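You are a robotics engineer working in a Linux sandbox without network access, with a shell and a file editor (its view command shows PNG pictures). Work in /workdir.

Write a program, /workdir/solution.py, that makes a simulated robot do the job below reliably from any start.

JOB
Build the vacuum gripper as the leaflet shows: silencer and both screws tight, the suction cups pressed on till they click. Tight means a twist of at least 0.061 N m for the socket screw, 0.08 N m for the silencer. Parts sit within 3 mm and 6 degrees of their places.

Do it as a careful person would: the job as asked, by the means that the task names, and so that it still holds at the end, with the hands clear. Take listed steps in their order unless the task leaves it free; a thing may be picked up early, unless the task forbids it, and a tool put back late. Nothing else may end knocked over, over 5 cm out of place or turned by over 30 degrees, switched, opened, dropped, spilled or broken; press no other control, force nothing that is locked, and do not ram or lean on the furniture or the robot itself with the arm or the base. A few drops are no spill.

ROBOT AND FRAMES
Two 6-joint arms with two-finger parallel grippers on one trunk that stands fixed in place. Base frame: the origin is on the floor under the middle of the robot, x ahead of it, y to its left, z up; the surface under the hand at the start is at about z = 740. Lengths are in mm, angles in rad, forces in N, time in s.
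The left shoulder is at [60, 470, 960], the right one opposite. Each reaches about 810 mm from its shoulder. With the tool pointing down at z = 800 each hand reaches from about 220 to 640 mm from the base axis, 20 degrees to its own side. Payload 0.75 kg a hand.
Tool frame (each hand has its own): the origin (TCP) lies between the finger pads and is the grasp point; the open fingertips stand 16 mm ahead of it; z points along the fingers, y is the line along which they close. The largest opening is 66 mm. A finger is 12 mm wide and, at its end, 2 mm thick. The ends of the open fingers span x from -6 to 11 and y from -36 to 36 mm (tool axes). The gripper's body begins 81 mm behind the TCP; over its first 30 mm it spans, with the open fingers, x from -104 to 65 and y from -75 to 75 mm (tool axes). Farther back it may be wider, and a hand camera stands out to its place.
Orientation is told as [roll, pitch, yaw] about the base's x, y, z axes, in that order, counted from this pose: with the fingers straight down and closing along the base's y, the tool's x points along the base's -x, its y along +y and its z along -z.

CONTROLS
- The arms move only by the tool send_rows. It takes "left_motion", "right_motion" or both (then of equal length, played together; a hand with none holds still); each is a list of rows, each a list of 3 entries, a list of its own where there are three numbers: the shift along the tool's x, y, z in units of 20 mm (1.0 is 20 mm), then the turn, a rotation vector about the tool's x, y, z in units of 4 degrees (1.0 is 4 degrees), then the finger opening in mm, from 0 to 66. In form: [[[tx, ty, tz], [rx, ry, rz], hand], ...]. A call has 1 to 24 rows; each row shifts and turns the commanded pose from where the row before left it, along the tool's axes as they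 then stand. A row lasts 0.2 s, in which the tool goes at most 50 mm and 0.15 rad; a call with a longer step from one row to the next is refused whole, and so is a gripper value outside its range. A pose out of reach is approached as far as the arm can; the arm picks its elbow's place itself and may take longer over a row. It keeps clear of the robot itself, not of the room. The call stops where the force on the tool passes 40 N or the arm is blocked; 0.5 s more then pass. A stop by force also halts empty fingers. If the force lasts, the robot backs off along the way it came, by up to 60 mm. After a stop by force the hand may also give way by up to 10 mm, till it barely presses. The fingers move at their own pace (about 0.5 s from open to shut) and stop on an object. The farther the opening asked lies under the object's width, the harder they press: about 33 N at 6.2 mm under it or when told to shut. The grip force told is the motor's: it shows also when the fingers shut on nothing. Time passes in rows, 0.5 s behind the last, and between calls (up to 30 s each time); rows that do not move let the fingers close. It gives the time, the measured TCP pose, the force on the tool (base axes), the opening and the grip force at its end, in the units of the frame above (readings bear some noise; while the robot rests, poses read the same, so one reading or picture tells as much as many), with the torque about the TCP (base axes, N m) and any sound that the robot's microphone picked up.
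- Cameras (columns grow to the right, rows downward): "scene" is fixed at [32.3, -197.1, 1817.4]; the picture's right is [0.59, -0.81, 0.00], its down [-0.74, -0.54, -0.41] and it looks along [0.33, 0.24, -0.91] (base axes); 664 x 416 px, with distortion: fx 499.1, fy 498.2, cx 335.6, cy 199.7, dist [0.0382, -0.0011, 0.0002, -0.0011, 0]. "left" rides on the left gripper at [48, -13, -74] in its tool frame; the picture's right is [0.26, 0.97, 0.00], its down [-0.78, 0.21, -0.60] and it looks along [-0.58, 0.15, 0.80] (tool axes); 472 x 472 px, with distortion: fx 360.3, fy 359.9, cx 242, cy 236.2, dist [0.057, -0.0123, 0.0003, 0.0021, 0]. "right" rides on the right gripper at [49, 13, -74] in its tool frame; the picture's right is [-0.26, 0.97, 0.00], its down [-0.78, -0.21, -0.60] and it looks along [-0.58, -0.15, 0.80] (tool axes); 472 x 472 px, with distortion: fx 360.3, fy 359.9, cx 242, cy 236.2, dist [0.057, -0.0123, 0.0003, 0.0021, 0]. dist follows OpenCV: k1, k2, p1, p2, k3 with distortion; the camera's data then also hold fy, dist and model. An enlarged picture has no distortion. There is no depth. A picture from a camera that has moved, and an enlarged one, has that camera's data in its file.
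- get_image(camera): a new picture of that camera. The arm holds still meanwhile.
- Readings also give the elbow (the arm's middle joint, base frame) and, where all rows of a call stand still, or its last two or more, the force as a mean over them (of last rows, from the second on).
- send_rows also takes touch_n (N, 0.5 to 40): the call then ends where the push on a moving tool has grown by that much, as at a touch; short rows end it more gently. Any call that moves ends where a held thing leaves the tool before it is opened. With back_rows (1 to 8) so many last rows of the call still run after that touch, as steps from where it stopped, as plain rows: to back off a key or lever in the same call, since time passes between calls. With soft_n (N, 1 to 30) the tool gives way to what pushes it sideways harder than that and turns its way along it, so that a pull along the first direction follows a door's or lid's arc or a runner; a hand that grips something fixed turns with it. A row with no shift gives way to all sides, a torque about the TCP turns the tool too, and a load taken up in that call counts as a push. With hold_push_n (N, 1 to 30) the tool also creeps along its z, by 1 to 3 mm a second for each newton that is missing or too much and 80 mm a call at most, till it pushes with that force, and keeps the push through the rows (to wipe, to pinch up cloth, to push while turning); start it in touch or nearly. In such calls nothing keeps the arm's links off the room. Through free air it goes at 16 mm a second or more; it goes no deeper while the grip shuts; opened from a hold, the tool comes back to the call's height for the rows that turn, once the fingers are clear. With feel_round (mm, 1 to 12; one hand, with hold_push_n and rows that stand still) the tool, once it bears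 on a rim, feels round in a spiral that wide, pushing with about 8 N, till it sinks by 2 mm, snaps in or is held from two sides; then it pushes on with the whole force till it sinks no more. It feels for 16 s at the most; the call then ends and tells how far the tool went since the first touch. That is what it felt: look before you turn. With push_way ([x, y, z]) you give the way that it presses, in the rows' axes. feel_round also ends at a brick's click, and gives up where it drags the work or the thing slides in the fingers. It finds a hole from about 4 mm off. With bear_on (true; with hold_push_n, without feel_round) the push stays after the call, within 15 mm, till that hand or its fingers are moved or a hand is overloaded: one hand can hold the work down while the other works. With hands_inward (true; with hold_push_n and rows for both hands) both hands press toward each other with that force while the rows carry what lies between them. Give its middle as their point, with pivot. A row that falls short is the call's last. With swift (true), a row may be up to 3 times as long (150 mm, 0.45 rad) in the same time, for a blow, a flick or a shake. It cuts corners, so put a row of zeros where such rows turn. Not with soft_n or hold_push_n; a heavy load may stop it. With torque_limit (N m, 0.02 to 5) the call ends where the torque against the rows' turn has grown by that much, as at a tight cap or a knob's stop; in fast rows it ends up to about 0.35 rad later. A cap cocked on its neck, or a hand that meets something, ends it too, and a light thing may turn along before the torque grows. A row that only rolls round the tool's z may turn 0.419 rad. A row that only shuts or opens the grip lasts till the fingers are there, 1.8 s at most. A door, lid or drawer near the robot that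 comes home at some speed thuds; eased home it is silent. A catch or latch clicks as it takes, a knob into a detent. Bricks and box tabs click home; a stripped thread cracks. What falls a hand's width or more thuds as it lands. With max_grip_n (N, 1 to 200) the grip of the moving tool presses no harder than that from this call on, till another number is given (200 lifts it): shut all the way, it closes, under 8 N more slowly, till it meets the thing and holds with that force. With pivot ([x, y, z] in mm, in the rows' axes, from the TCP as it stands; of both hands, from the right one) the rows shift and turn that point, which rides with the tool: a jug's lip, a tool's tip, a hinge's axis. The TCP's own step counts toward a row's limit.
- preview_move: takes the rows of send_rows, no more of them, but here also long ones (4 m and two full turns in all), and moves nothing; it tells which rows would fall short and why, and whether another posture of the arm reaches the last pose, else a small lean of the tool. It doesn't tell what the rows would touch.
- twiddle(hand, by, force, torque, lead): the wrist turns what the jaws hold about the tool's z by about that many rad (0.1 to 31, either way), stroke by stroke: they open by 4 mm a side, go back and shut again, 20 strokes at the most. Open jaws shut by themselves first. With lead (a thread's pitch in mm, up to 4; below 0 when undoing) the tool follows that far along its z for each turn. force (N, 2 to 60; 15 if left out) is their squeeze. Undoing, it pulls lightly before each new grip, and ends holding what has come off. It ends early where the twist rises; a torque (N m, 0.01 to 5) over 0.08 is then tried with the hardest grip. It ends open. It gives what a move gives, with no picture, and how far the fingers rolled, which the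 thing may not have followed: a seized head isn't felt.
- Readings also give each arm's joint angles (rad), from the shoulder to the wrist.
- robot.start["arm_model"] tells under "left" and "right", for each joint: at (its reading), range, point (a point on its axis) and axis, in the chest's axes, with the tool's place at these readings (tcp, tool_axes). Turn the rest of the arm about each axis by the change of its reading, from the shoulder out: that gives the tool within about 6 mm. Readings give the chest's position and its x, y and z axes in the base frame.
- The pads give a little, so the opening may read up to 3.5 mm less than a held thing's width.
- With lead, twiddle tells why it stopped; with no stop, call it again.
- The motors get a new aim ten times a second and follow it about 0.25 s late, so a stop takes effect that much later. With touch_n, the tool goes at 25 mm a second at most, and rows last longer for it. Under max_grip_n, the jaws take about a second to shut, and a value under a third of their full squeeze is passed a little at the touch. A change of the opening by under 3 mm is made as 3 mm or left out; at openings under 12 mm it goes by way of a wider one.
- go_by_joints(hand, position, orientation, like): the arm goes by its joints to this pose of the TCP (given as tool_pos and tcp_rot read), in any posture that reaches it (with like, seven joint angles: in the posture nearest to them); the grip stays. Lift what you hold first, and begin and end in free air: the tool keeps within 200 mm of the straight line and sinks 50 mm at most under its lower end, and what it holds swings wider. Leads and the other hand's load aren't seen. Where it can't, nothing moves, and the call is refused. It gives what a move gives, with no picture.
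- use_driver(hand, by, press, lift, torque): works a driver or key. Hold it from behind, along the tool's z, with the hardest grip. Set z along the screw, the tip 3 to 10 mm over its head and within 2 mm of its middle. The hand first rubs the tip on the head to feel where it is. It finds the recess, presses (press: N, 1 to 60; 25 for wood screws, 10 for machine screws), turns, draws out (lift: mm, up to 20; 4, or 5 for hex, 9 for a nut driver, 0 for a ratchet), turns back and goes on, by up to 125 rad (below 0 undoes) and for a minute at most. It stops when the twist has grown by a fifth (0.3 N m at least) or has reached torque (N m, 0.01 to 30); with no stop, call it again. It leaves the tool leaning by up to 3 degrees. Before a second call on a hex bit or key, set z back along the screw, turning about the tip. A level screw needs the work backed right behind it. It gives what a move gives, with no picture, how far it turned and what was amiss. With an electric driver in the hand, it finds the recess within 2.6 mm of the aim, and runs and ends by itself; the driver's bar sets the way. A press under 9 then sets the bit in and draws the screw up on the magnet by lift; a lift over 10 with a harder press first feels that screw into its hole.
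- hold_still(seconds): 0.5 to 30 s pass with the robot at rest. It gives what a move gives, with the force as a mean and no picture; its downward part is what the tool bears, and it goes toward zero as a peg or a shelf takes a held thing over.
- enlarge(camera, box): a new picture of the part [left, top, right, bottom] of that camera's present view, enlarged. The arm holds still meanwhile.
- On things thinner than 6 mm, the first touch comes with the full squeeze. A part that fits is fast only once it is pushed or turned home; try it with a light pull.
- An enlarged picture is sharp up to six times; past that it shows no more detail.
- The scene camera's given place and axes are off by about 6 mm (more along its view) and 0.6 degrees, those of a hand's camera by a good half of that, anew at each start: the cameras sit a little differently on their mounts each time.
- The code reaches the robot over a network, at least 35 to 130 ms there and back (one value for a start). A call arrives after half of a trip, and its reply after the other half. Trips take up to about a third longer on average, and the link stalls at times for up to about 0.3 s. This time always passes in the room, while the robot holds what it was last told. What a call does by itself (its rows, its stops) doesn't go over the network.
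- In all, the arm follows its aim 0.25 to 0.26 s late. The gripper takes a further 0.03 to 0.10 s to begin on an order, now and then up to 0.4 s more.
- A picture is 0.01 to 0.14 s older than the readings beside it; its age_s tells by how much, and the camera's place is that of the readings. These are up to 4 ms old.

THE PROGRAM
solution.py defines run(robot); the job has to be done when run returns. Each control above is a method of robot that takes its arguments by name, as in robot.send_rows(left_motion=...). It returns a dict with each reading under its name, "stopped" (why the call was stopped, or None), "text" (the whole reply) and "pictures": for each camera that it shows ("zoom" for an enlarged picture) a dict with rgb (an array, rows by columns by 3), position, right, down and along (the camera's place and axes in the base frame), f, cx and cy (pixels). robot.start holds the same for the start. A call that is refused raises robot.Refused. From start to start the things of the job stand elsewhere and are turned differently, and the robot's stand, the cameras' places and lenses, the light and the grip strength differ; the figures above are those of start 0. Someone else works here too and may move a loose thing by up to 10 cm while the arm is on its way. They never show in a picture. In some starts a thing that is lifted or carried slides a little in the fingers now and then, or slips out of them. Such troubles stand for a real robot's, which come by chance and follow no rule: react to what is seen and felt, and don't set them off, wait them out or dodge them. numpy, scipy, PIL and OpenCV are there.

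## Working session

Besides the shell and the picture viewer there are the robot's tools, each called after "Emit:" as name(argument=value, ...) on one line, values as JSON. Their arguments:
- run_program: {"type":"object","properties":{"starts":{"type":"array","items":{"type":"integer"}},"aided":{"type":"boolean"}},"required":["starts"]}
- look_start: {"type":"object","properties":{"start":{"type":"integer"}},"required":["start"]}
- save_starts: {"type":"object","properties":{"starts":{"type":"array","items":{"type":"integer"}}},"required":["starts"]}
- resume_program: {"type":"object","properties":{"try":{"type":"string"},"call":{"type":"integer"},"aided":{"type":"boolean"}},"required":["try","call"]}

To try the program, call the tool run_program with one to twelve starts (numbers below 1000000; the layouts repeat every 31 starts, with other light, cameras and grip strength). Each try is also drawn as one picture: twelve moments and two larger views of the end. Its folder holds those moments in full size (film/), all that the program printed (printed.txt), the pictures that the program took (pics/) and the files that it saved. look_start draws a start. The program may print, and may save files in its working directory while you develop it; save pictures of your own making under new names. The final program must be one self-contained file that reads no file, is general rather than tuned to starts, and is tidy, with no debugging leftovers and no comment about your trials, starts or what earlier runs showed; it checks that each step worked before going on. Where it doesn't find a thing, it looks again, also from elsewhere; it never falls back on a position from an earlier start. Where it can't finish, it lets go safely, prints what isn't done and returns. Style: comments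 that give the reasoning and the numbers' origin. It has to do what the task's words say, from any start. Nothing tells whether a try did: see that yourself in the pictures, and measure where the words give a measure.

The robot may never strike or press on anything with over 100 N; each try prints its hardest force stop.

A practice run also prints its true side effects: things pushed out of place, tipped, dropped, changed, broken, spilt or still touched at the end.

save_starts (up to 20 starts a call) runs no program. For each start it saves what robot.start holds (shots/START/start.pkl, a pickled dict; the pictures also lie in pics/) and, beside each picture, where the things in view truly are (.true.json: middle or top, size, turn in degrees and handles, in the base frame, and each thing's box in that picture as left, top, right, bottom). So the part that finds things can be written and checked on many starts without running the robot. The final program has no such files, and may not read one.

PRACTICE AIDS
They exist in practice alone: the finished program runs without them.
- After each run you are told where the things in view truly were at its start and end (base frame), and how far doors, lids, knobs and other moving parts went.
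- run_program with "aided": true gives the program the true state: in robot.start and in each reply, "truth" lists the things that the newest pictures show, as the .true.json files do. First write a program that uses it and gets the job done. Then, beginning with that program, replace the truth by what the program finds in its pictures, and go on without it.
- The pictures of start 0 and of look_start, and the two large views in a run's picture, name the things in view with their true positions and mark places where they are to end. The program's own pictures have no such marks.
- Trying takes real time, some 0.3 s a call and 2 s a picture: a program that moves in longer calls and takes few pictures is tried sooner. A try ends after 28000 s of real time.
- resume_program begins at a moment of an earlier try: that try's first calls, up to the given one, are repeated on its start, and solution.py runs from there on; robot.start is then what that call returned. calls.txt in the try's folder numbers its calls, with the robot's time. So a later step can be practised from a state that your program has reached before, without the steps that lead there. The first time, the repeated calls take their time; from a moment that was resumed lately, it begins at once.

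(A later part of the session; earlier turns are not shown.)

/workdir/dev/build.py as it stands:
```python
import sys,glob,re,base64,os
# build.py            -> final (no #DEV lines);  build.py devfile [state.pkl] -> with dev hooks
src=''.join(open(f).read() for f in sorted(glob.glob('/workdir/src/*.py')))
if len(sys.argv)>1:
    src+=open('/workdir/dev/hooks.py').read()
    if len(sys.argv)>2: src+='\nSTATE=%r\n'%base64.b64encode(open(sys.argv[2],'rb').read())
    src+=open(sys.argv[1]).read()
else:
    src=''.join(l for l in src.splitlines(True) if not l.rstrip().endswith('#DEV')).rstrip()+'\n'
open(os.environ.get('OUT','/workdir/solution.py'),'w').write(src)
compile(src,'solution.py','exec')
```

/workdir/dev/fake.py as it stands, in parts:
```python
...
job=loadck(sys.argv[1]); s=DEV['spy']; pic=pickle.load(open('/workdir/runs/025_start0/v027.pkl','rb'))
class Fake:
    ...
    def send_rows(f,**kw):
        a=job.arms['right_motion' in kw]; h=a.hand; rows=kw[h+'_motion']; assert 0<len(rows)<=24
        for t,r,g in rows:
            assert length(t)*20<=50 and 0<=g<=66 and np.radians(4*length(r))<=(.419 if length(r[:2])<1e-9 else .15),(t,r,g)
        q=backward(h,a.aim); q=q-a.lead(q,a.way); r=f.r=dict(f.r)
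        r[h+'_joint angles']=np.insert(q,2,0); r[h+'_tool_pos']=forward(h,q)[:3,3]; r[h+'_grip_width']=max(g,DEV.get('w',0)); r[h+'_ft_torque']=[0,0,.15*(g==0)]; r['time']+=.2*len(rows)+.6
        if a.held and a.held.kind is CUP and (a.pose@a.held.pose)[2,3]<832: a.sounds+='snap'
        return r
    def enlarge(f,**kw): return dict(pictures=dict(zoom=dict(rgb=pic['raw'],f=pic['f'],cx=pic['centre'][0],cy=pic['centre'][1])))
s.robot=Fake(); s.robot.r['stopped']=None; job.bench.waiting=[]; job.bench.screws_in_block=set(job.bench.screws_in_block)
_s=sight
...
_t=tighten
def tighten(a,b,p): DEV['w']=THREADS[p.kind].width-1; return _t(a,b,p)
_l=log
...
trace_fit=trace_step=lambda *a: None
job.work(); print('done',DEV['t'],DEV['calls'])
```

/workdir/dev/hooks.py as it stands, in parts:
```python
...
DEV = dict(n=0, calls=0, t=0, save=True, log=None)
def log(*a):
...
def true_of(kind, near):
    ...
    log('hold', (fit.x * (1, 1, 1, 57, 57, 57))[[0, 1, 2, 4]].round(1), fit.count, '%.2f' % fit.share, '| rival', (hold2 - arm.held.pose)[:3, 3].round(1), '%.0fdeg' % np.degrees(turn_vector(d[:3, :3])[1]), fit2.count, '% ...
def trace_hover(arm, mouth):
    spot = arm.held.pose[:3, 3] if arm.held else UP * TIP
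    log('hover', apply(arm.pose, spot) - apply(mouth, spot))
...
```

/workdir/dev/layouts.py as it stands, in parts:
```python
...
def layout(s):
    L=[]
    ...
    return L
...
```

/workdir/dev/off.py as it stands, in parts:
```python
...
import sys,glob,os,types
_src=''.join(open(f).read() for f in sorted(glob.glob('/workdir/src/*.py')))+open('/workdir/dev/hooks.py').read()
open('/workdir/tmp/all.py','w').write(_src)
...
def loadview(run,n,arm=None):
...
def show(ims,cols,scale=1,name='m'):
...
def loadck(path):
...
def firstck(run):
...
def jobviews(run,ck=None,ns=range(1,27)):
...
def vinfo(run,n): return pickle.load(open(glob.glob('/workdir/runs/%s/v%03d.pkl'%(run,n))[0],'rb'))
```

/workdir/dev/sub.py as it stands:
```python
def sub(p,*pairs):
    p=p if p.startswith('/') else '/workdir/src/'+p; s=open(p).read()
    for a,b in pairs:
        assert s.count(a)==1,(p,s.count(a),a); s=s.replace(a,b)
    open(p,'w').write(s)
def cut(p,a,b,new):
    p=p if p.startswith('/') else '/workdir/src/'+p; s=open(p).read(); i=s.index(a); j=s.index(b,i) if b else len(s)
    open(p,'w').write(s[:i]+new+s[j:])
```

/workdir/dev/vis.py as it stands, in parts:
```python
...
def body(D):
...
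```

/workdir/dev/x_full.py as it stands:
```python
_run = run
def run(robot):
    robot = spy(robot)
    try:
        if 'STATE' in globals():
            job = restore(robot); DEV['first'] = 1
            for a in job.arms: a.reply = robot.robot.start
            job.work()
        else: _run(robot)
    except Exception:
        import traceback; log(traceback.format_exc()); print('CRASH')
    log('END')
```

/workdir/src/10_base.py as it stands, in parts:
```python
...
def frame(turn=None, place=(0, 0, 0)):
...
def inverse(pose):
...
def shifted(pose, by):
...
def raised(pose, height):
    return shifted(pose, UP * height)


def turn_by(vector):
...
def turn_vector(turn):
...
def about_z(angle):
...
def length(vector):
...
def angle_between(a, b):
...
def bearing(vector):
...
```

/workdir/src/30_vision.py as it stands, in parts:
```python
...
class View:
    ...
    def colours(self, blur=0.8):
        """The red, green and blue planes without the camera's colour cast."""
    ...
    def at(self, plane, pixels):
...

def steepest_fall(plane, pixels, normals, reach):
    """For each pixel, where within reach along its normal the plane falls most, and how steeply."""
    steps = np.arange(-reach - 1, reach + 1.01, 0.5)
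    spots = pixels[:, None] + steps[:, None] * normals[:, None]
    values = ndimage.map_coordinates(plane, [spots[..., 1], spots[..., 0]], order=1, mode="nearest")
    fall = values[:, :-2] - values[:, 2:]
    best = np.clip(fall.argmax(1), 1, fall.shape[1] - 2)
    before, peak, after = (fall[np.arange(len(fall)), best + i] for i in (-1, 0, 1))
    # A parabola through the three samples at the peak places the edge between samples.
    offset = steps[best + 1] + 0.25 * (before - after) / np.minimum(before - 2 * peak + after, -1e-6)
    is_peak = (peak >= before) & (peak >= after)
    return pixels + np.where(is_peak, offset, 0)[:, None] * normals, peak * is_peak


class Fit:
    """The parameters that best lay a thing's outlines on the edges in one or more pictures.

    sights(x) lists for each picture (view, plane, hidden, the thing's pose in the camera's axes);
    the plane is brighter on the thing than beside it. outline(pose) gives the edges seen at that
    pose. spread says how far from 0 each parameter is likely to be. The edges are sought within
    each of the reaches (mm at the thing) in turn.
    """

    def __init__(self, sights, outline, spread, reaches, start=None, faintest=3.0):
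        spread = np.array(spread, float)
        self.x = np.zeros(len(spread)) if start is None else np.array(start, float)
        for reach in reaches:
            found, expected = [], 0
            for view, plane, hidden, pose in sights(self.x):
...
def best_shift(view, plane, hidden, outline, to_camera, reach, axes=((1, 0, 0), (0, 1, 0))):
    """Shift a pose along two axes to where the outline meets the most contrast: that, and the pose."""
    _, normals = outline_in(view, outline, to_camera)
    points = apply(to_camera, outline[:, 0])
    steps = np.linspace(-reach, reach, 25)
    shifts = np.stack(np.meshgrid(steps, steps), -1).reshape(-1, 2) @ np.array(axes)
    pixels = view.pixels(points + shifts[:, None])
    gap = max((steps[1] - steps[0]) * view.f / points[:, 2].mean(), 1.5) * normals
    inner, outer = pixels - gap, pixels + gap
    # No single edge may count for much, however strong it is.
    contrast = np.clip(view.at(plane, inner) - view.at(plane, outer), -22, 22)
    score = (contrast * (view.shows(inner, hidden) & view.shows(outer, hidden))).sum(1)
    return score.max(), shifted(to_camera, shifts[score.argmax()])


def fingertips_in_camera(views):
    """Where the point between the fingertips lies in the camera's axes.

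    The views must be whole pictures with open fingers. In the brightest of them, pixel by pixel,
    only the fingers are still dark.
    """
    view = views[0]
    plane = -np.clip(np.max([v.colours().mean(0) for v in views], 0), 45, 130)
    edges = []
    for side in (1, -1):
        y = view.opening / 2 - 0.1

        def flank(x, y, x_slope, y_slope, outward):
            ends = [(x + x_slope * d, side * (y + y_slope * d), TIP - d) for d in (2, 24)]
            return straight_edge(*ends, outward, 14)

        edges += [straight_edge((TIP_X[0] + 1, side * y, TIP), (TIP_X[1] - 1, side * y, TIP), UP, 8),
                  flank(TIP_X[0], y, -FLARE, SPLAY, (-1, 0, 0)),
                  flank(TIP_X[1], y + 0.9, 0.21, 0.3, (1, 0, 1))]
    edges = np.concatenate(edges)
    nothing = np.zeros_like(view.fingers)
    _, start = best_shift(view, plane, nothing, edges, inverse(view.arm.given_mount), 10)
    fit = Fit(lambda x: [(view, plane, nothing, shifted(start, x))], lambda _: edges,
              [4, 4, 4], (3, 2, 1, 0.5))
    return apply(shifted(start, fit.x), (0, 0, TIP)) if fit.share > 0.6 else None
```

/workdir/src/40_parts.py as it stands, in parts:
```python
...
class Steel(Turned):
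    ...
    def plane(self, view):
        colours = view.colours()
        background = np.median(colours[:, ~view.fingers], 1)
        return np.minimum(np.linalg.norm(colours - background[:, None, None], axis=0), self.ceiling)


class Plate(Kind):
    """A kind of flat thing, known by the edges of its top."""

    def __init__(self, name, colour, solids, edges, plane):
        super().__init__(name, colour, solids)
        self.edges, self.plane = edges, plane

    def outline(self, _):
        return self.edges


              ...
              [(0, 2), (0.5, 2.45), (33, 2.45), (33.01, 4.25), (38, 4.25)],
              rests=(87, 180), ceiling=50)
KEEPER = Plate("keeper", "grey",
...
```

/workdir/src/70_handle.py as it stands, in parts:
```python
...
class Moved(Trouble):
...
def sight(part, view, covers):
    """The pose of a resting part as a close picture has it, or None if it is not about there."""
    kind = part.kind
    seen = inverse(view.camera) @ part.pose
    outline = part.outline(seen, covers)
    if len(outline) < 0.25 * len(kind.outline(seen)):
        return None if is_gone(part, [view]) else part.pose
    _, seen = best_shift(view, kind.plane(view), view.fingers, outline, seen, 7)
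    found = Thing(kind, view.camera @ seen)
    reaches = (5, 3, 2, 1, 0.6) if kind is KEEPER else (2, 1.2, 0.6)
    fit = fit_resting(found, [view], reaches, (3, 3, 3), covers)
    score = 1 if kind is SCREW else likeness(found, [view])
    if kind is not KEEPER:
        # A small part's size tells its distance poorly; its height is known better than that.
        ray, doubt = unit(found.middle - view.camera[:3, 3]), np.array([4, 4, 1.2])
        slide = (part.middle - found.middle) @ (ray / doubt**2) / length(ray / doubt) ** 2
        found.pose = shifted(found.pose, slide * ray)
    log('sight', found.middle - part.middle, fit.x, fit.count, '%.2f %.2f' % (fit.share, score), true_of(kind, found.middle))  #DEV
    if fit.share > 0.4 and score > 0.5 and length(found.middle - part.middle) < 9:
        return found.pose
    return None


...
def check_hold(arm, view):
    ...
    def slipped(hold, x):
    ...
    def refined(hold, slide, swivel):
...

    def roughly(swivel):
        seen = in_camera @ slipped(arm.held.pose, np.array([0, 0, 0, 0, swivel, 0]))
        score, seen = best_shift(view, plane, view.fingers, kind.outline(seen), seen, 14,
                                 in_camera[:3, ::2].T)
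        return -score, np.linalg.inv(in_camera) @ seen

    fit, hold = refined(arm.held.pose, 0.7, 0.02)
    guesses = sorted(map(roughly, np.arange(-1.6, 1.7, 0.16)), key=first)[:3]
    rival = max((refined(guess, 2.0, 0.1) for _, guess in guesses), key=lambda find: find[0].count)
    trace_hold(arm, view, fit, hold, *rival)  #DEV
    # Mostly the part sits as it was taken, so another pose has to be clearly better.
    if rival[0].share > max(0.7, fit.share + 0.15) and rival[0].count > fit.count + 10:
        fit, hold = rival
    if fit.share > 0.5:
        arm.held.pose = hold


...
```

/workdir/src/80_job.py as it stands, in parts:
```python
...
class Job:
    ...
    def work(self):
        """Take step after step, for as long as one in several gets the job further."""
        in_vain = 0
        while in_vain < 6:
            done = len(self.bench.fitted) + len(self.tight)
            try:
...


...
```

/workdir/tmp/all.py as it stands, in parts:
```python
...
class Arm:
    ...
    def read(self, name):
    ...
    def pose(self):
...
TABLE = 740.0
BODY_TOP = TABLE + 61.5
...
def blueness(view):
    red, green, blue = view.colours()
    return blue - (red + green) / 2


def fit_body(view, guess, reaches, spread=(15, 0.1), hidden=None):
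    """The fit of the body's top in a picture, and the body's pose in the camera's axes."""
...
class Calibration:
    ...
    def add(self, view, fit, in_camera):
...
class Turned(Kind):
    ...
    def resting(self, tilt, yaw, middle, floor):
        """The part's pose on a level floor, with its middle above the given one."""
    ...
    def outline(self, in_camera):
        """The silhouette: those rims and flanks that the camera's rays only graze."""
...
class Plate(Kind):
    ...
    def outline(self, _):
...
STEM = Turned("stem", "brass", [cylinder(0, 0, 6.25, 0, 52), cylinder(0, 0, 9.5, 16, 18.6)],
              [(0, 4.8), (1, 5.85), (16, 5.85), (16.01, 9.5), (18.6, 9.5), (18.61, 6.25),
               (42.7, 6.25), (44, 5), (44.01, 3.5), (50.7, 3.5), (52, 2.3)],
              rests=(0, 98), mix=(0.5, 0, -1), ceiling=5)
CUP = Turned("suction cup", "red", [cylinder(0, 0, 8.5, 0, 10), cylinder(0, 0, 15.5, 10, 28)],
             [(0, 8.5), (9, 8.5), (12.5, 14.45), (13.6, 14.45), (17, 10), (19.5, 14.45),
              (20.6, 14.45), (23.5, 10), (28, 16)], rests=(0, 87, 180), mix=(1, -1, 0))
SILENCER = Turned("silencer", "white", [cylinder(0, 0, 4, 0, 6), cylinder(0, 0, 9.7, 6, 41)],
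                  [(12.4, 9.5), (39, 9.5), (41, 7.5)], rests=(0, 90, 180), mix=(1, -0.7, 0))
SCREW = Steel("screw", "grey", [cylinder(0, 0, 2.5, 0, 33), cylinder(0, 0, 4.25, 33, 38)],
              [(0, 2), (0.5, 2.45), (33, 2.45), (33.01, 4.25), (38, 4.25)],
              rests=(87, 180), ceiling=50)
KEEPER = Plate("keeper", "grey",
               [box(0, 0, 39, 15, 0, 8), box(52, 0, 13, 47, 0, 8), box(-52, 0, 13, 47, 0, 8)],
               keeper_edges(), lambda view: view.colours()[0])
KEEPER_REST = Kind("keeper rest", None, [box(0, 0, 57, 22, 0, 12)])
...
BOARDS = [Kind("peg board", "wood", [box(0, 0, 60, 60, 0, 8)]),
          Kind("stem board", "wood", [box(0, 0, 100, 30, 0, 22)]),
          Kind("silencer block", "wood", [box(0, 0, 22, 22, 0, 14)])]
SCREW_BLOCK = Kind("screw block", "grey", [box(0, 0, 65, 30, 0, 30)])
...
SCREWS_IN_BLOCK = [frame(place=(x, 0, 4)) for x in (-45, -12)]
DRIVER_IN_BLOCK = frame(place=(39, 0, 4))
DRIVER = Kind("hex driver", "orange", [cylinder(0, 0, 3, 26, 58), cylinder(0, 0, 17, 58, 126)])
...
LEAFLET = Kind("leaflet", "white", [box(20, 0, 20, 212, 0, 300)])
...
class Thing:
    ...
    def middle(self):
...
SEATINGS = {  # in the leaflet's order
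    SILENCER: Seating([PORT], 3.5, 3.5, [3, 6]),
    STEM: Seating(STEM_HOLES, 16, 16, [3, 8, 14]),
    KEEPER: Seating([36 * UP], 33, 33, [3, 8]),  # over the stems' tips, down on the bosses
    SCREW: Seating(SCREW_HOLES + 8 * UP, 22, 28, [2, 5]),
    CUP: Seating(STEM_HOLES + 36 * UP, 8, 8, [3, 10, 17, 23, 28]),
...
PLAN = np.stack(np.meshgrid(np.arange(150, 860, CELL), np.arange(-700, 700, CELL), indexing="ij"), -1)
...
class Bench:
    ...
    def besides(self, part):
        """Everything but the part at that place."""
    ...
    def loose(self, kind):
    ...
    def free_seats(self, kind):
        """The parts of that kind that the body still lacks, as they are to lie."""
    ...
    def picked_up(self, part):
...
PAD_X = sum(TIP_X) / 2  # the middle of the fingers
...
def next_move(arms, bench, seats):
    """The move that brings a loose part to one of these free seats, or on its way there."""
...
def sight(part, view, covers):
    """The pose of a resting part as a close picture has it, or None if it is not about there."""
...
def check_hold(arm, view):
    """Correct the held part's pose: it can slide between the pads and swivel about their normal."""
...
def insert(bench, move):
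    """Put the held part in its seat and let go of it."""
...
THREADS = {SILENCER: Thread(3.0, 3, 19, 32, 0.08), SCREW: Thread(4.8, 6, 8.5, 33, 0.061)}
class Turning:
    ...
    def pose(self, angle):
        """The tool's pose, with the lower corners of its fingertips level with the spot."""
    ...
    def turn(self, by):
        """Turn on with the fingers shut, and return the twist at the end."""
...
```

```bash
cd /workdir && cat > dev/thold.py <<'E'
exec(open('/workdir/dev/off.py').read())
import re
K={k.name:k for k in SEATINGS}; rng=np.random.default_rng(0); trace_fit=lambda *a:None
R={}
def trace_hold(arm,view,fit,hold,fit2,hold2): R['r']=(fit.count,fit.share,fit2.count,fit2.share)
for run in sys.argv[2:]:
  for d in sorted(glob.glob('/workdir/runs/'+run)):
    run=os.path.basename(d)
    for l in open(d+'/log.txt'):
        m=re.match(r'\[\d+ \d+s v(\d+)\] hold',l)
        if not m: continue
        n=int(m[1]); v=loadview(run,n); a=v.arm; name,pose=vinfo(run,n)['held']
        if sys.argv[1] not in name: continue
        a.reply={a.hand+'_grip_width':v.opening}; out=''
        for k in range(3):
            x=[np.zeros(6),np.r_[4*pose[:3,2]*rng.choice([-1,1]),0,0,0],np.array([rng.uniform(-4,4),0,rng.uniform(-4,4),0,rng.uniform(-.6,.6),0])][k]; pad=np.array([PAD_X,0,10])
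            a.held=Thing(K[name],frame(turn_by(x[3:]),pad+x[:3])@shifted(pose,-pad)); t0=time.time(); check_hold(a,v)
            e=a.held.pose[:3,3]-pose[:3,3]; ax=e@pose[:3,2]
            out+=' | %3d %.2f %3d %.2f'%R['r']+' %4.1f %4.1f %2.0f'%(length(e-ax*pose[:3,2]),ax,np.degrees(angle_between(a.held.pose[:3,2],pose[:3,2])))
            if k==0: pose=a.held.pose
        print(run[9:],n,name[:4],'%3.0f'%np.degrees(np.arctan2(-pose[0,2],-pose[2,2])),out)
print(time.time()-t0)
E
(python3 dev/thold.py cup '025*' '027*' > tmp/h1.txt; python3 dev/thold.py screw '025*' '027*' >> tmp/h1.txt) & python3 dev/thold.py stem '027_start[458]' > tmp/h2.txt; python3 dev/thold.py keeper '027*' >> tmp/h2.txt;  python3 dev/thold.py sil '027_start1*' >> tmp/h2.txt; wait; cat tmp/h1.txt tmp/h2.txt
```

```text
0 256 suct   8  |  68 0.96  70 0.97  0.5 -0.4  0 |  65 0.92  68 0.96  0.2  0.2  0 |  37 0.36  68 0.96  0.1 -0.1  0
0 262 suct -17  |  62 0.97  70 0.93  0.3  0.8  1 |  62 0.97  52 0.70  0.2  0.4  0 |  36 0.55  67 0.96  0.2  0.0  1
0 268 suct  70  |  79 0.80  81 0.80  0.8 -0.2  2 |  22 0.23  84 0.78  0.2  0.1  1 |  76 0.80  79 0.77  0.0  0.1  3
0 274 suct  -9  |  64 0.94  63 0.97  0.4  2.1  1 |  64 0.94  65 0.94  0.1 -0.2  0 |  58 0.77  65 0.94  2.7  1.5 11
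11 84 suct  -9  |  62 0.87  63 0.95  0.3  1.2  0 |  62 0.89  63 0.93  0.2  0.4  0 |  27 0.38  63 0.94  0.2  0.1  1
11 86 suct  -9  |   5 0.07  42 0.28  0.0  0.0  0 |   7 0.10  42 0.28  0.0  4.0  0 |  14 0.16  46 0.37  7.6  3.9 28
11 116 suct   0  |  57 0.89  68 0.53  0.8  1.5  1 |  59 0.95  66 0.51  0.4  0.4  0 |   9 0.09  67 0.51  9.6  3.1 31
11 121 suct  -0  |  62 0.98  65 0.50  0.2  1.2  0 |  61 0.95  66 0.51  0.1 -0.2  0 |  32 0.42  65 0.50  4.4  0.8 20
5 156 suct  43  |  20 0.29  90 0.87  8.6  4.3 35 |  92 0.84  92 0.84  0.2 -0.1  0 |  22 0.17  92 0.84  0.1 -0.0  0
5 158 suct   8  |   3 0.04  38 0.30  0.0  0.0  0 |  13 0.18  38 0.31  0.0 -4.0  0 |  15 0.20  38 0.30  2.0 -3.5 16
5 188 suct   8  |  61 0.90  55 0.42  0.4  1.7  0 |  60 0.90  61 0.90  0.4  0.4  0 |  59 0.84  61 0.90  0.2 -0.2  0
5 193 suct  39  |  84 0.83  83 0.82  0.7  1.7  1 |  89 0.89  91 0.92  0.4  0.2  1 |  25 0.31  91 0.92  0.3  0.2  1
5 198 suct  -0  |  63 1.00  68 0.53  1.0 -0.8  0 |  62 1.00  68 0.53  0.1  0.2  0 |  28 0.34  68 0.51  4.4  2.0 22
8 85 suct   6  |  71 0.99  68 0.99  0.7  1.8  1 |  68 0.97  69 1.00  0.2 -0.2  0 |  32 0.46  71 1.00  0.1  0.2  0
8 90 suct -24  |  64 0.79  67 0.81  1.5 -0.6  0 |  64 0.80  66 0.84  0.4  0.2  1 |   3 0.04  68 0.82  6.1  2.9 14
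8 95 suct   0  |  62 0.98  60 0.87  0.4  1.4  1 |  65 1.00  52 0.40  0.1 -0.1  0 |  36 0.41  62 0.97  0.3  0.1  1
8 100 suct  23  |  71 0.90  72 0.91  0.4  0.2  1 |  71 0.91  73 0.92  0.2  0.2  0 |  14 0.13  73 0.92  0.1  0.0  0
0.615541934967041
0 76 scre  -0  |  28 0.82  33 0.85  0.6 -0.3  0 |  27 0.77  32 0.86  1.4  3.6  2 |   9 0.17  34 0.83  2.2 -6.0  7
0 82 scre   7  |  29 0.69  31 0.39  1.1 -0.7  1 |  21 0.54  32 0.41  0.5  4.5  0 |   3 0.33  32 0.41 21.3  6.9 32
11 64 scre  -0  |  27 0.79  18 0.41  0.6 -0.3  0 |  26 0.72  24 0.42  1.2 -3.7  0 |   6 0.21  22 0.41  3.9 -1.2  8
11 69 scre   8  |  18 0.47  30 0.54  0.0  0.0  0 |   9 0.23  27 0.50  0.0 -4.0  0 |   6 0.22  31 0.56  9.0  0.6 12
15 67 scre  40  |  59 0.89  58 0.94  0.9 -0.7  1 |  43 0.69  62 0.93  0.5 -0.4  1 |  27 0.36  61 0.91  0.7 -0.5  1
15 72 scre  47  |  59 0.83  59 0.91  1.5 -0.4  1 |  47 0.72  63 0.86  0.5  3.1  1 |   9 0.21  59 0.86  0.4 -0.2  1
4 64 scre  32  |  22 0.33  22 0.35  0.0  0.0  0 |  23 0.35  19 0.26  0.0  4.0  0 |  16 0.23  24 0.32 22.3  3.0 31
4 69 scre  24  |  23 0.40  21 0.30  0.0  0.0  0 |  26 0.45  26 0.30  0.0 -4.0  0 |  19 0.26  25 0.34 12.2  1.9 20
5 64 scre  39  |  42 0.59  24 0.35  1.3  0.1  1 |  46 0.66  27 0.42  2.6 -2.0  2 |  35 0.41  26 0.38 15.6  5.1 33
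5 69 scre -40  |   0 0.00   7 0.17  0.0  0.0  0 |   0 0.00   7 0.47  0.0 -4.0  0 |   1 0.11   8 0.18  6.2  0.2 16
8 64 scre  15  |  25 0.78  27 0.50  0.7  0.1  1 |  15 0.54  27 0.50  0.1  3.8  0 |   2 0.07  31 0.54  3.7 -1.0  1
8 69 scre   0  |  14 0.88  26 0.87  0.3  0.1  0 |  13 0.87  25 0.83  1.2  3.6  1 |   0 0.00  24 0.80  5.0 -4.3 36
0.30707836151123047
4 40 stem  41  |  80 0.67  80 0.63  0.5 -0.2  0 |  86 0.72  84 0.68  0.6  0.5  0 |  40 0.29  83 0.66  9.0  0.0 22
4 45 stem  24  |  65 0.68  69 0.73  0.3 -0.6  0 |  44 0.47  69 0.73  0.1 -0.3  1 |   1 0.02  71 0.74  0.4 -0.7  1
4 50 stem  32  |  91 0.89  96 0.88  0.3  0.4  0 |  85 0.83  96 0.88  1.0 -1.0  0 |  74 0.76  98 0.90  0.7 -0.3  3
4 55 stem  16  |  79 1.00  81 0.98  1.5  0.2  1 |  78 0.96  81 0.98  0.3 -0.7  1 |  31 0.47  83 1.00  0.4 -0.9  1
5 40 stem   7  |  72 0.92  72 0.92  0.3 -0.8  1 |  71 0.92  73 0.95  0.3  1.1  1 |  19 0.16  72 0.94  0.0  0.2  0
5 45 stem  -2  |  44 0.79  31 0.33  0.6 -0.3  1 |  43 0.78  36 0.40  0.3  2.2  2 |   1 0.04  32 0.40 14.8  5.7 28
5 50 stem  -2  |  48 0.83  16 0.21  0.5  0.1  1 |  49 0.88  56 0.95  0.4  2.3  2 |  20 0.17  42 0.86  0.4  2.2  2
5 55 stem  72  | 111 0.76 111 0.76  1.3 -0.4  0 |  44 0.35 112 0.76  0.3  0.0  0 |  49 0.36 112 0.76  0.3  0.0  0
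8 40 stem -10  |  41 1.00  38 0.53  0.3 -0.9  2 |  43 1.00  35 0.49  0.3 -2.9  2 |  22 0.30  37 0.53 12.6  1.7 33
8 45 stem  24  |  84 1.00  84 1.00  0.3  0.8  0 |  84 0.98  86 0.99  0.2 -0.3  1 |  24 0.31  84 1.00  0.0 -0.1  0
8 50 stem  16  |  77 0.96  79 0.95  0.3  0.1  0 |  75 0.97  78 0.94  0.3  0.8  1 |  76 0.88  77 0.94  0.4 -0.9  1
8 55 stem  -0  |  42 0.81  42 0.81  0.3  0.6  0 |  45 0.92  44 0.85  0.3  2.4  2 |  18 0.49  44 0.86  0.1  1.5  1
0.593454122543335
11 59 keep -33  |  89 0.88  88 0.87  0.2 -0.4  1 |  86 0.85  88 0.87  0.2  0.3  1 |  44 0.45  89 0.88  0.0  0.0  0
15 62 keep  15  |  98 0.93  98 0.93  0.5 -0.1  0 | 101 0.96  98 0.93  0.3  0.4  0 |  28 0.27  98 0.93  0.2 -0.2  0
4 59 keep  39  |  71 0.71  72 0.72  0.6 -0.2  0 |  51 0.50  73 0.73  0.6 -0.2  0 |  23 0.23  70 0.70  1.1  1.9  8
5 59 keep   0  | 104 0.95 105 0.95  0.3  0.2  0 | 108 0.97 105 0.95  0.1 -0.1  0 |  40 0.35 104 0.95  0.0 -0.0  0
8 59 keep  16  |  91 0.93  97 0.98  0.3 -0.1  0 |  89 0.93  92 0.94  0.2  0.3  0 |  10 0.12  97 0.98  0.2 -0.2  0
0.728581428527832
1 30 sile  16  |  52 0.88  53 0.87  0.1 -0.1  0 |  55 0.92  53 0.87  0.1  0.9  2 |  33 0.52  55 0.89  0.7 -1.5  5
11 30 sile  -0  |  37 0.76  42 0.76  0.4 -0.2  0 |  36 0.73  34 0.47  0.2  1.8  2 |   1 0.02  36 0.52 15.5  5.1 32
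14 30 sile  32  |  49 0.75  51 0.78  0.6  0.9  0 |  49 0.75  52 0.79  0.0 -0.1  0 |  45 0.69  51 0.78  1.7  0.4  6
15 30 sile -47  |  45 0.94  48 0.92  0.9 -0.2  1 |  45 0.92  48 0.84  0.3 -2.2  2 |  23 0.45  48 0.92  0.6 -3.7  4
0.35707616806030273
```

```bash
cd /workdir && python3 - <<'E'
exec(open('/workdir/dev/sub.py').read())
cut('70_handle.py','    def roughly(swivel):','    if fit.share > 0.5:','''    def swivelled(angle):
        seen = in_camera @ slipped(arm.held.pose, np.array([0, 0, 0, 0, angle, 0]))
        seen = best_shift(view, plane, view.fingers, kind.outline(seen), seen, 14, in_camera[:3, ::2].T)
        return refined(np.linalg.inv(in_camera) @ seen, 2.0, 0.1)

    fit, hold = refined(arm.held.pose, 0.7, 0.02)
    trace_hold(arm, view, fit, hold)  #DEV
    if fit.share < 0.8:
        rival, pose = max(map(swivelled, np.arange(-1.6, 1.7, 0.2)),
                          key=lambda find: find[0].count * find[0].share ** 3)
        trace_hold(arm, view, rival, pose)  #DEV
        # Mostly the part sits as it was taken, so another pose has to be clearly better.
        if rival.share > max(0.65, fit.share + 0.15) and rival.count > fit.count + 10:
            fit, hold = rival, pose
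''')
sub('30_vision.py',('return score.max(), shifted(','return shifted('),('the most contrast: that, and the pose.','the most contrast.'),('_, start = best_shift','start = best_shift'))
sub('70_handle.py',('_, seen = best_shift','seen = best_shift'))
cut('/workdir/dev/hooks.py','def trace_hold','def trace_hover','''def trace_hold(arm, view, fit, hold):
    m = Thing(arm.held.kind, view.tool @ hold).middle; d = hold @ inverse(arm.held.pose)
    log('hold', (hold - arm.held.pose)[:3, 3].round(1), '%.0fdeg' % np.degrees(turn_vector(d[:3, :3])[1]), fit.count, '%.2f' % fit.share, m.round(1), true_of(arm.held.kind, m))
''')
sub('/workdir/dev/thold.py',("def trace_hold(arm,view,fit,hold,fit2,hold2): R['r']=(fit.count,fit.share,fit2.count,fit2.share)","def trace_hold(arm,view,fit,hold): R['r']+=(fit.count,fit.share)"),("t0=time.time(); check","t0=time.time(); R['r']=(); check"),("%R['r']+","%(R['r']+(0,0))[:4]+"))
E
cat > tmp/t4.py <<'E'
exec(open('/workdir/dev/off.py').read())
L=[('025_start0',82),('027_start11',69),('027_start4',64),('027_start4',69),('027_start5',64),('027_start8',64),('027_start4',60)]
def plane(view):
    c=np.moveaxis(view.colours(),0,-1); s=c[::8,::8][~view.fingers[::8,::8]]
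    _,lab,cen=cv2.kmeans(s,6,None,(cv2.TERM_CRITERIA_MAX_ITER,15,0),1,cv2.KMEANS_PP_CENTERS)
    cen=cen[np.bincount(lab.ravel())>.08*len(s)]
    return np.minimum(np.linalg.norm(c[:,:,None]-cen,axis=-1).min(-1),50)
def plane2(view):
    r,g,b=view.colours()+1; l=np.log(r/g)+.03; m=np.log(b/g)+.1
    grey=np.clip(1.3-np.hypot(l,m*.6)/.2,0,1)
    top=np.percentile(g,95)
    return 50*grey*np.clip((top-g)/(.45*top),0,1)
V=[loadview(*l) for l in L]
show([v.raw[:,:,::-1] for v in V]+[np.uint8(plane(v)*5) for v in V]+[np.uint8(plane2(v)*5) for v in V],7,.45)
E
python3 tmp/t4.py
```

```text
(no output)
```

View /workdir/tmp/m.png

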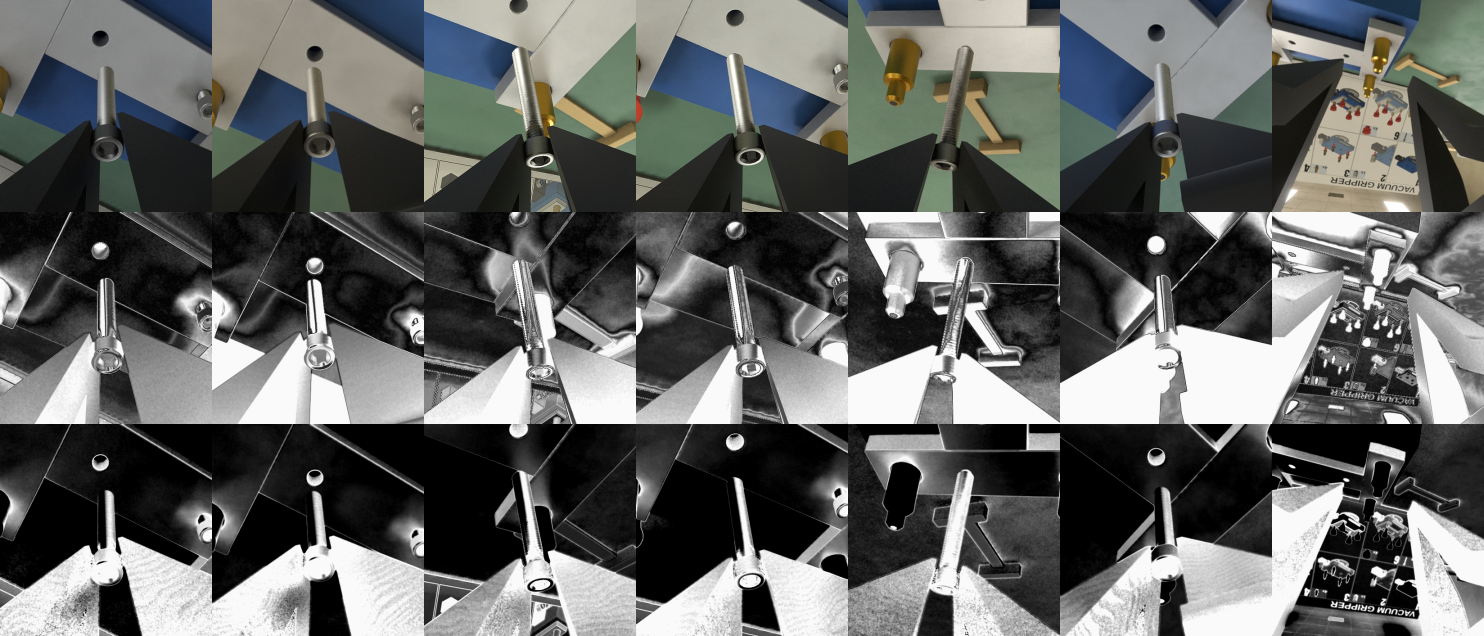

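```bash
cd /workdir && python3 - <<'E'
exec(open('/workdir/dev/sub.py').read())
sub('30_vision.py',('''def steepest_fall(''','''def contrast(inner, outer):
    """A real plane is brighter on a thing than beside it; a complex one is merely different."""
    return abs(inner - outer) if np.iscomplexobj(inner) else inner - outer


def steepest_fall('''),('fall = values[:, :-2] - values[:, 2:]','fall = contrast(values[:, :-2], values[:, 2:])'),
('''    contrast = np.clip(view.at(plane, inner) - view.at(plane, outer), -22, 22)
    score = (contrast *''','''    votes = np.clip(contrast(view.at(plane, inner), view.at(plane, outer)), -22, 22)
    score = (votes *'''),
('''the thing's pose in the camera's axes);
    the plane is brighter on the thing than beside it. outline(pose) gives the edges seen at that
    pose. spread says how far from 0 each parameter is likely to be. The edges are sought within
    each of the reaches (mm at the thing) in turn.''','''the thing's pose in the camera's axes).
    outline(pose) gives the edges seen at that pose. spread says how far from 0 each parameter is
    likely to be. The edges are sought within each of the reaches (mm at the thing) in turn.'''))
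cut('40_parts.py','        colours = view.colours()\n        background','class Plate','''        red, green, blue = view.colours()
        return 0.6 * green + 1j * (2 * red - green - blue)


''')
sub('40_parts.py',('rests=(87, 180), ceiling=50)','rests=(87, 180))'))
E
cat > dev/tsight.py <<'E'
# tsight.py kind runs: replay the close look before each pick, compare with the logged one
exec(open('/workdir/dev/off.py').read())
import re
trace_fit=lambda *a:None; true_of=lambda *a:''
for pat in sys.argv[2:]:
  for d in sorted(glob.glob('/workdir/runs/'+pat)):
    run=os.path.basename(d); want=None; cnt=0
    for l in open(d+'/log.txt'):
        m=re.match(r'\[(\d+) \d+s v(\d+)\] MOVE (\D+?) (left|right) \[(.*?)\]',l)
        if m: want=m if sys.argv[1] in m[3] else None
        elif want and '] sight' in l and cnt<5:
            job,(v,)=jobviews(run,int(want[1]),[int(want[2])+1]); b=job.bench; cnt+=1
            p=min(b.others,key=lambda t:length(t.middle-np.array(want[5].split(),float))); want=None
            log=lambda *a: print(run[9:],v.n,a[1],a[3],a[4],end=' ')
            r=sight(p,v,b.besides(p)); print('BLIND' if r is p.pose else 'FAIL' if r is None else '','| was',re.sub(r'\] \[.*?\]',']',l.split('sight')[1].strip(),count=1)[:36])
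E
python3 dev/thold.py screw '025*' '027*' > tmp/h1.txt & python3 dev/tsight.py screw '025*' '027*'; python3 dev/tsight.py stem 027_start1; python3 dev/thold.py cup '027_start11'; wait; cat tmp/h1.txt
```

```text
11 61 [-0.99  0.62 -0.01] 19 0.56 1.00  | was [-1.02  0.63 -0.01] 24 0.71 1.00 [ 4
11 66 [-0.75  0.23 -0.01] 28 0.76 1.00  | was [-0.72  0.04 -0.01] 30 0.86 1.00 [ 4
15 64 [ 1.29 -1.26  0.22] 34 0.76 1.00  | was [ 1.27 -1.24  0.21] 34 0.87 1.00 [ 5
15 69 [ 1.   -1.29  0.26] 42 0.82 1.00  | was [ 1.12 -1.41  0.29] 32 0.74 1.00 [ 5
4 61 [ 0.5  -0.43  0.06] 39 0.87 1.00  | was [ 0.43 -0.25  0.04] 35 0.90 1.00 [ 6
4 66 [ 0.49 -0.36  0.05] 34 0.83 1.00  | was [ 0.45 -0.35  0.04] 32 0.91 1.00 [ 6
5 61 [ 0.52 -0.06  0.06] 37 0.79 1.00  | was [ 0.65 -0.09  0.08] 34 0.87 1.00 [47
5 66 [ 0.84 -1.87  0.06] 23 0.70 1.00  | was [ 1.03 -1.95  0.07] 29 0.88 1.00 [ 4
8 61 [ 1.29  0.89 -0.03] 27 0.73 1.00  | was [ 1.26  0.97 -0.04] 29 0.83 1.00 [ 4
8 66 [2.18 1.41 0.07] 23 0.70 1.00  | was [1.99 1.34 0.06] 20 0.61 1.00 [ 452.
BLIND | was [-0.59  0.91 -0.05] 30 0.27 0.34 [48
11 84 suct  -9  |  62 0.87   0 0.00  0.3  1.2  0 |  62 0.89   0 0.00  0.2  0.4  0 |  35 0.49  62 0.89  0.0  0.1  0
11 86 suct  -9  |   5 0.07  42 0.28  0.0  0.0  0 |   7 0.10  42 0.28  0.0  4.0  0 |  13 0.18  46 0.37  9.1  2.6 32
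11 116 suct   0  |  57 0.89   0 0.00  0.8  1.5  1 |  58 0.91   0 0.00  0.1 -0.1  0 |  55 0.81   0 0.00  1.4  0.0  5
11 121 suct  -0  |  62 0.98   0 0.00  0.2  1.2  0 |  61 0.95   0 0.00  0.1 -0.2  0 |  48 0.74  67 0.99  1.5  0.5  4
1.233898401260376
0 76 scre  -1  |  31 0.89   0 0.00  0.7 -0.2  1 |  24 0.75  25 0.62  1.4  3.6  1 |  15 0.28  21 0.49 14.0 -0.7 22
0 82 scre   7  |  37 0.86   0 0.00  0.5  0.1  1 |  31 0.76  30 0.64  1.7  3.4  1 |   4 0.57  38 0.49 21.6  7.1 33
11 64 scre  -0  |  25 0.76  27 0.47  0.3 -0.1  1 |  25 0.71  24 0.41  1.3 -3.5  0 |  12 0.43  27 0.47  3.8 -1.3  8
11 69 scre   8  |  30 0.77  27 0.49  0.8  0.2  1 |  30 0.79  26 0.41  1.7 -3.3  1 |  10 0.36  27 0.48  8.9  0.6 12
15 67 scre  40  |  54 0.82   0 0.00  0.9 -0.4  1 |  52 0.80   0 0.00  2.4  2.0  2 |  24 0.31  59 0.84  5.0 -4.3  2
15 72 scre  47  |  55 0.77  50 0.47  1.2 -0.2  1 |  47 0.72  44 0.44  0.1  3.2  0 |  12 0.26  51 0.52 16.1  7.2 28
4 64 scre  32  |  56 0.84   0 0.00  0.6 -0.9  1 |  56 0.85   0 0.00  1.6  1.6  1 |  31 0.40  59 0.83  6.8 -6.8  2
4 69 scre  24  |  51 0.89   0 0.00  0.7 -0.8  1 |  56 0.97   0 0.00  1.7 -2.1  1 |  41 0.58  56 0.97  2.0 -2.5  0
5 64 scre  39  |  61 0.86   0 0.00  1.2 -0.1  1 |  62 0.87   0 0.00  3.7 -2.9  3 |  39 0.46  65 0.89  6.5 -5.3  1
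5 69 scre -40  |   0 0.00  14 0.27  0.0  0.0  0 |   0 0.00  14 0.26  0.0 -4.0  0 |   2 0.22  16 0.30  6.2  0.2 16
8 64 scre  16  |  23 0.72  31 0.55  0.6  0.4  0 |  23 0.72  32 0.56  1.8  3.3  1 |  22 0.69  29 0.49  0.9 -1.6  3
8 69 scre   0  |  16 0.94   0 0.00  0.3  0.0  0 |  16 1.00   0 0.00  1.1  3.6  1 |   0 0.00  26 0.84  4.1 -5.8 27
0.4768195152282715Traceback (most recent call last):
  File "/workdir/dev/tsight.py", line 12, in <module>
    job,(v,)=jobviews(run,int(want[1]),[int(want[2])+1]); b=job.bench; cnt+=1
             ~~~~~~~~^^^^^^^^^^^^^^^^^^^^^^^^^^^^^^^^^^^
  File "<string>", line 34, in jobviews
  File "<string>", line 24, in loadck
IndexError: list index out of range
```

```bash
cd /workdir && sed -i 's/job.bench.waiting=\[\];/job.bench.waiting=[]; job.bench.doubted=[];/' dev/fake.py && python3 - <<'E'
exec(open('/workdir/dev/sub.py').read())
sub('/workdir/dev/fake.py',("[0,0,.15*(g==0)]","[0,0,.15*(g==0)*(DEV['calls']>DEV.get('c0',0)+40)]"),("def tighten(a,b,p): ","def tighten(a,b,p): DEV['c0']=DEV['calls']; "),("job.work();","DEV['cap']=1e9; job.work();"))
sub('80_job.py',('while in_vain < 6','while in_vain < 10'))
E
python3 dev/build.py dev/x_full.py; python3 dev/names.py; (time python3 dev/fake.py '027_start4/ck_j_57.pkl') 2>&1 | cut -c1-170 | tail -24
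```

```text
undefined STATE in restore
unused: ['time']
unknown attrs: ['BytesIO', 'Pickler', 'SPREAD', 'Unpickler', '__dict__', '__module__', 'b64decode', 'decompress', 'enlarge', 'format_exc', 'getvalue', 'send_rows', 'stdout', 'write']
unused attrs: ['__getattr__', 'persistent_id', 'persistent_load', 'reducer_override']
[198 250s v47] MOVE stem right [ 491. -168.  766.] -> [ 517. -105.  812.]  w 12.5 cost 0.6 pick 16/473 [ 0.1  0.6 -0.3] put 16/534 [-0.   0.9  0.1]
[214 269s v52] MOVE keeper left [666. 102. 756.] -> [551. -53. 808.]  w 26 cost 6.0 pick 40/542 [-0.4  0.4  0.6] put 40/576 [-0.7  1.   1.3]
[232 295s v57] MOVE screw right [ 619. -366.  763.] -> [552. -29. 804.]  w 8.5 cost 4.0 pick 32/547 [-0.6  1.1  1.7] put 32/553 [ 0.1  0.7 -0.1]
[250 323s v61] MOVE screw right [ 610. -335.  763.] -> [551. -77. 804.]  w 8.5 cost 3.3 pick 24/497 [-0.4  0.7  0.9] put 24/550 [ 0.1  0.8 -0.2]
[266 346s v65] tighten right lean 0.52 half 0.65 cost 10.6
[455 666s v66] tighten right lean 0.32 half 0.65 cost 8.6
[644 986s v67] MOVE suction cup right [ 629. -208.  754.] -> [518.  -1. 844.]  w 30 cost 1.1 pick 32/539 [ 0.6  0.7 -1. ] put 32/552 [-0.   0.7  0. ]
[660 1007s v72] MOVE suction cup right [ 380. -229.  754.] -> [ 585. -105.  844.]  w 30 cost 1.2 pick 32/496 [0.3 1.4 0.4] put 32/542 [-0.4  0.7 -2.4]
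[677 1033s v77] MOVE suction cup right [ 560. -214.  754.] -> [ 517. -105.  844.]  w 30 cost 0.6 pick 16/522 [ 0.3  0.8 -0.9] put 16/539 [-0.   1.   0.1]
[694 1056s v82] TROUBLE there is no way to bring a suction cup to its place
[751 1130s v108] TROUBLE no suction cup is to be seen
[805 1196s v134] TROUBLE no suction cup is to be seen
[859 1263s v160] TROUBLE no suction cup is to be seen
[913 1330s v186] TROUBLE no suction cup is to be seen
[967 1397s v212] TROUBLE no suction cup is to be seen
[1021 1464s v238] TROUBLE no suction cup is to be seen
[1075 1531s v264] TROUBLE no suction cup is to be seen
[1129 1598s v290] TROUBLE no suction cup is to be seen
[1183 1664s v316] TROUBLE no suction cup is to be seen
done 1664.399999999998 1183

real	1m51.916s
user	1m52.820s
sys	0m1.868s
```

```bash
cd /workdir && python3 - <<'E'
exec(open('/workdir/dev/off.py').read()); sys.path.insert(0,'/workdir/dev')
from layouts import layout
job=loadck('027_start4/ck_j_57.pkl'); b=job.bench
for t in layout(4): print(t['name'],t['centre'],t.get('size'),t['yaw'],t['tilt'])
for t in b.things: print(t.kind.name,t.pose[:3,3].round(),np.degrees(bearing(t.pose[:3,0])).round())
print(b.border.reshape(-1,2).min(0),b.border.reshape(-1,2).max(0))
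print([(t['name'],t['centre'],t['yaw'],t['tilt']) for s in (21,7) for t in layout(s) if t['tilt']>45])
print([(t.kind.name,t.middle.round(),t.pose[:3,2]) for s in (21,7) for t in loadck(firstck('027_start%d'%s)).bench.others if abs(t.pose[2,2])<.5])
print([len(layout(s)) for s in range(31)])
E
```

```text
brass stem [569.0, 348.0, 766.0] [19.0, 19.0, 52.0] -65.0 0
brass stem [484.0, -165.0, 766.0] [19.0, 19.0, 52.0] 175.0 0
brass stem [419.0, 61.0, 766.0] [19.0, 19.0, 52.0] -138.0 0
brass stem [402.0, -60.0, 766.0] [19.0, 19.0, 52.0] -165.0 0
keeper [659.0, 106.0, 756.0] [130.0, 94.0, 8.0] -106.0 0
suction cup [374.0, -227.0, 754.0] [31.0, 31.0, 28.0] -108.0 0
suction cup [553.0, -212.0, 754.0] [31.0, 31.0, 28.0] -6.0 0
suction cup [622.0, -205.0, 754.0] [31.0, 31.0, 28.0] 44.0 0
suction cup [652.0, -89.0, 754.0] [31.0, 31.0, 28.0] -69.0 0
socket screw [605.0, -332.0, 763.0] [8.0, 8.0, 38.0] -73.0 0
socket screw [614.0, -364.0, 763.0] [8.0, 8.0, 38.0] -73.0 0
silencer [482.0, -423.0, 761.0] [19.0, 20.0, 41.0] 113.0 0
silencer block [420.0, -150.0, 747.0] [44.0, 44.0, 14.0] -90.0 0
peg board [460.0, -310.0, 747.0] [120.0, 120.0, 15.0] -90.0 0
stem board [460.0, 220.0, 751.0] [200.0, 60.0, 22.0] -90.0 0
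hex driver [628.0, -412.0, 807.0] [28.0, 32.0, 125.0] -73.0 1
body [551. -53. 802.] -90.0
leaflet [758.  16. 740.] -2.0
peg board [ 464. -312.  740.] 89.0
stem board [466. 218. 740.] 90.0
silencer block [ 426. -152.  740.] 88.0
screw block [ 622. -378.  740.] -74.0
hex driver [ 633. -415.  744.] -74.0
screw [ 610. -335.  744.] -74.0
screw [ 619. -366.  744.] -74.0
keeper [666. 102. 752.] 74.0
keeper rest [666. 102. 740.] 74.0
suction cup [ 380. -229.  740.] -0.0
suction cup [ 629. -208.  740.] -0.0
suction cup [659. -92. 739.] -0.0
suction cup [ 560. -214.  740.] -0.0
stem [ 491. -168.  740.] -0.0
stem [408. -63. 740.] 0.0
stem [577. 345. 740.] -0.0
stem [425.  59. 740.] -0.0
silencer [ 487. -427.  740.] -0.0
[ 366. -700.] [858. 630.]
[('brass stem', [418.0, 189.0, 748.0], 44.0, 98), ('suction cup', [239.0, -240.0, 754.0], 14.0, 87)]
[('stem', array([419., 190., 748.]), array([ 0.97, -0.21, -0.14])), ('suction cup', array([ 238., -243.,  755.]), array([-0.04, -1.  ,  0.05]))]
[15, 16, 16, 15, 16, 16, 16, 16, 16, 16, 15, 16, 16, 16, 13, 15, 16, 16, 16, 16, 16, 16, 16, 16, 16, 16, 16, 16, 16, 16, 16]
```

```bash
cd /workdir && cat > dev/tplan.py <<'E'
# tplan.py [-v] layouts: plan the whole job on benches built from the true places
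exec(open('/workdir/dev/off.py').read()); sys.path.insert(0,'/workdir/dev')
from layouts import layout
ref=loadck('027_start4/ck_j_57.pkl')
def truebench(s,off=(5,0)):
    L=layout(s); g=lambda n:[t for t in L if t['name']==n]; rng=np.random.default_rng(s)
    p=next(np.array(g(n)[0]['centre'][:2])+o for n,o in (('silencer block',(125,100)),('peg board',(85,260)),('stem board',(85,-270))) if g(n))+off
    b=Bench(frame(about_z(-np.pi/2),(*p,BODY_TOP))); P=lambda t,z:frame(about_z(np.radians(t['yaw'])),(*np.add(t['centre'][:2],off),z))
    d=p-ref.bench.body.pose[:2,3]; b.others=[Thing(LEAFLET,shifted(ref.bench.loose(LEAFLET)[0].pose,(*d,0)))]
    b.mat=np.float32((PLAN[...,0]>p[0]-200)&(abs(PLAN[...,1]-p[1])<650))*2-1
    for t in L:
        n=t['name']; k={'brass stem':STEM,'suction cup':CUP,'silencer':SILENCER}.get(n)
        if k: b.others.append(Thing(k,k.resting(np.radians(t['tilt']),rng.uniform(0,7),np.add(t['centre'][:2],off),TABLE) if t['tilt']>45 else P(t,t['centre'][2]-k.height/2)))
        for k in BOARDS:
            if k.name==n: b.others.append(Thing(k,P(t,TABLE)))
        if n=='keeper': b.others+=[Thing(KEEPER,P(t,752)),Thing(KEEPER_REST,P(t,TABLE))]
        if n=='screw block': B=P(t,TABLE); b.others+=[Thing(SCREW_BLOCK,B),Thing(DRIVER,B@DRIVER_IN_BLOCK)]+[Thing(SCREW,B@h) for h in SCREWS_IN_BLOCK]
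    return b
class Done(Exception): pass
def park(*a): raise Done
if __name__=='__main__':
  V='-v' in sys.argv; _tm=trace_move; _log=log
  def trace_move(m,cost,seats):
    if V: _tm(m,cost,seats)
    else: print('%s%s%.0f%s'%(m.part.kind.name[:2],m.arm.hand[0].upper(),m.cost,'' if m.goal in seats else '>'),end=' ')
  def log(*a): _log(*a) if V else print('T'+a[1][0].upper()+a[2][6:9]+'/'+a[2].split()[-1],end=' ')
  for s in [int(a) for a in sys.argv[1:] if a!='-v']:
    b=truebench(s); t0=time.time(); print('%2d'%s,end=' ')
    for k in SEATINGS:
        for _ in range(12):
            seats=b.free_seats(k)
            if not seats: break
            try: m=next_move(ref.arms,b,seats)
            except Trouble as e: print('!!'+('none' if 'to be seen' in str(e) else 'NOWAY'),k.name[:3],end=' '); b.fitted+=seats; break
            b.picked_up(m.part); (b.fitted.append if m.goal in seats else b.put_down)(m.goal)
        for p in b.fitted:
            if p.kind is k and k in THREADS:
                try: tighten(ref.arms,b,p)
                except Done: p.pose=raised(p.pose,-THREADS[k].depth)
                except Trouble as e: print('!!',e,end=' ')
    print('%.0fs'%(time.time()-t0),flush=True)
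E
export OMP_NUM_THREADS=1 OPENBLAS_NUM_THREADS=1; python3 dev/tplan.py $(seq 0 15) > tmp/h1.txt & python3 dev/tplan.py $(seq 16 30) > tmp/h2.txt; wait; cat tmp/h1.txt tmp/h2.txt
```

```text
Still running in the background as job /tmp/bash_jobs.1000/752e74753198 (pid 5952).
```

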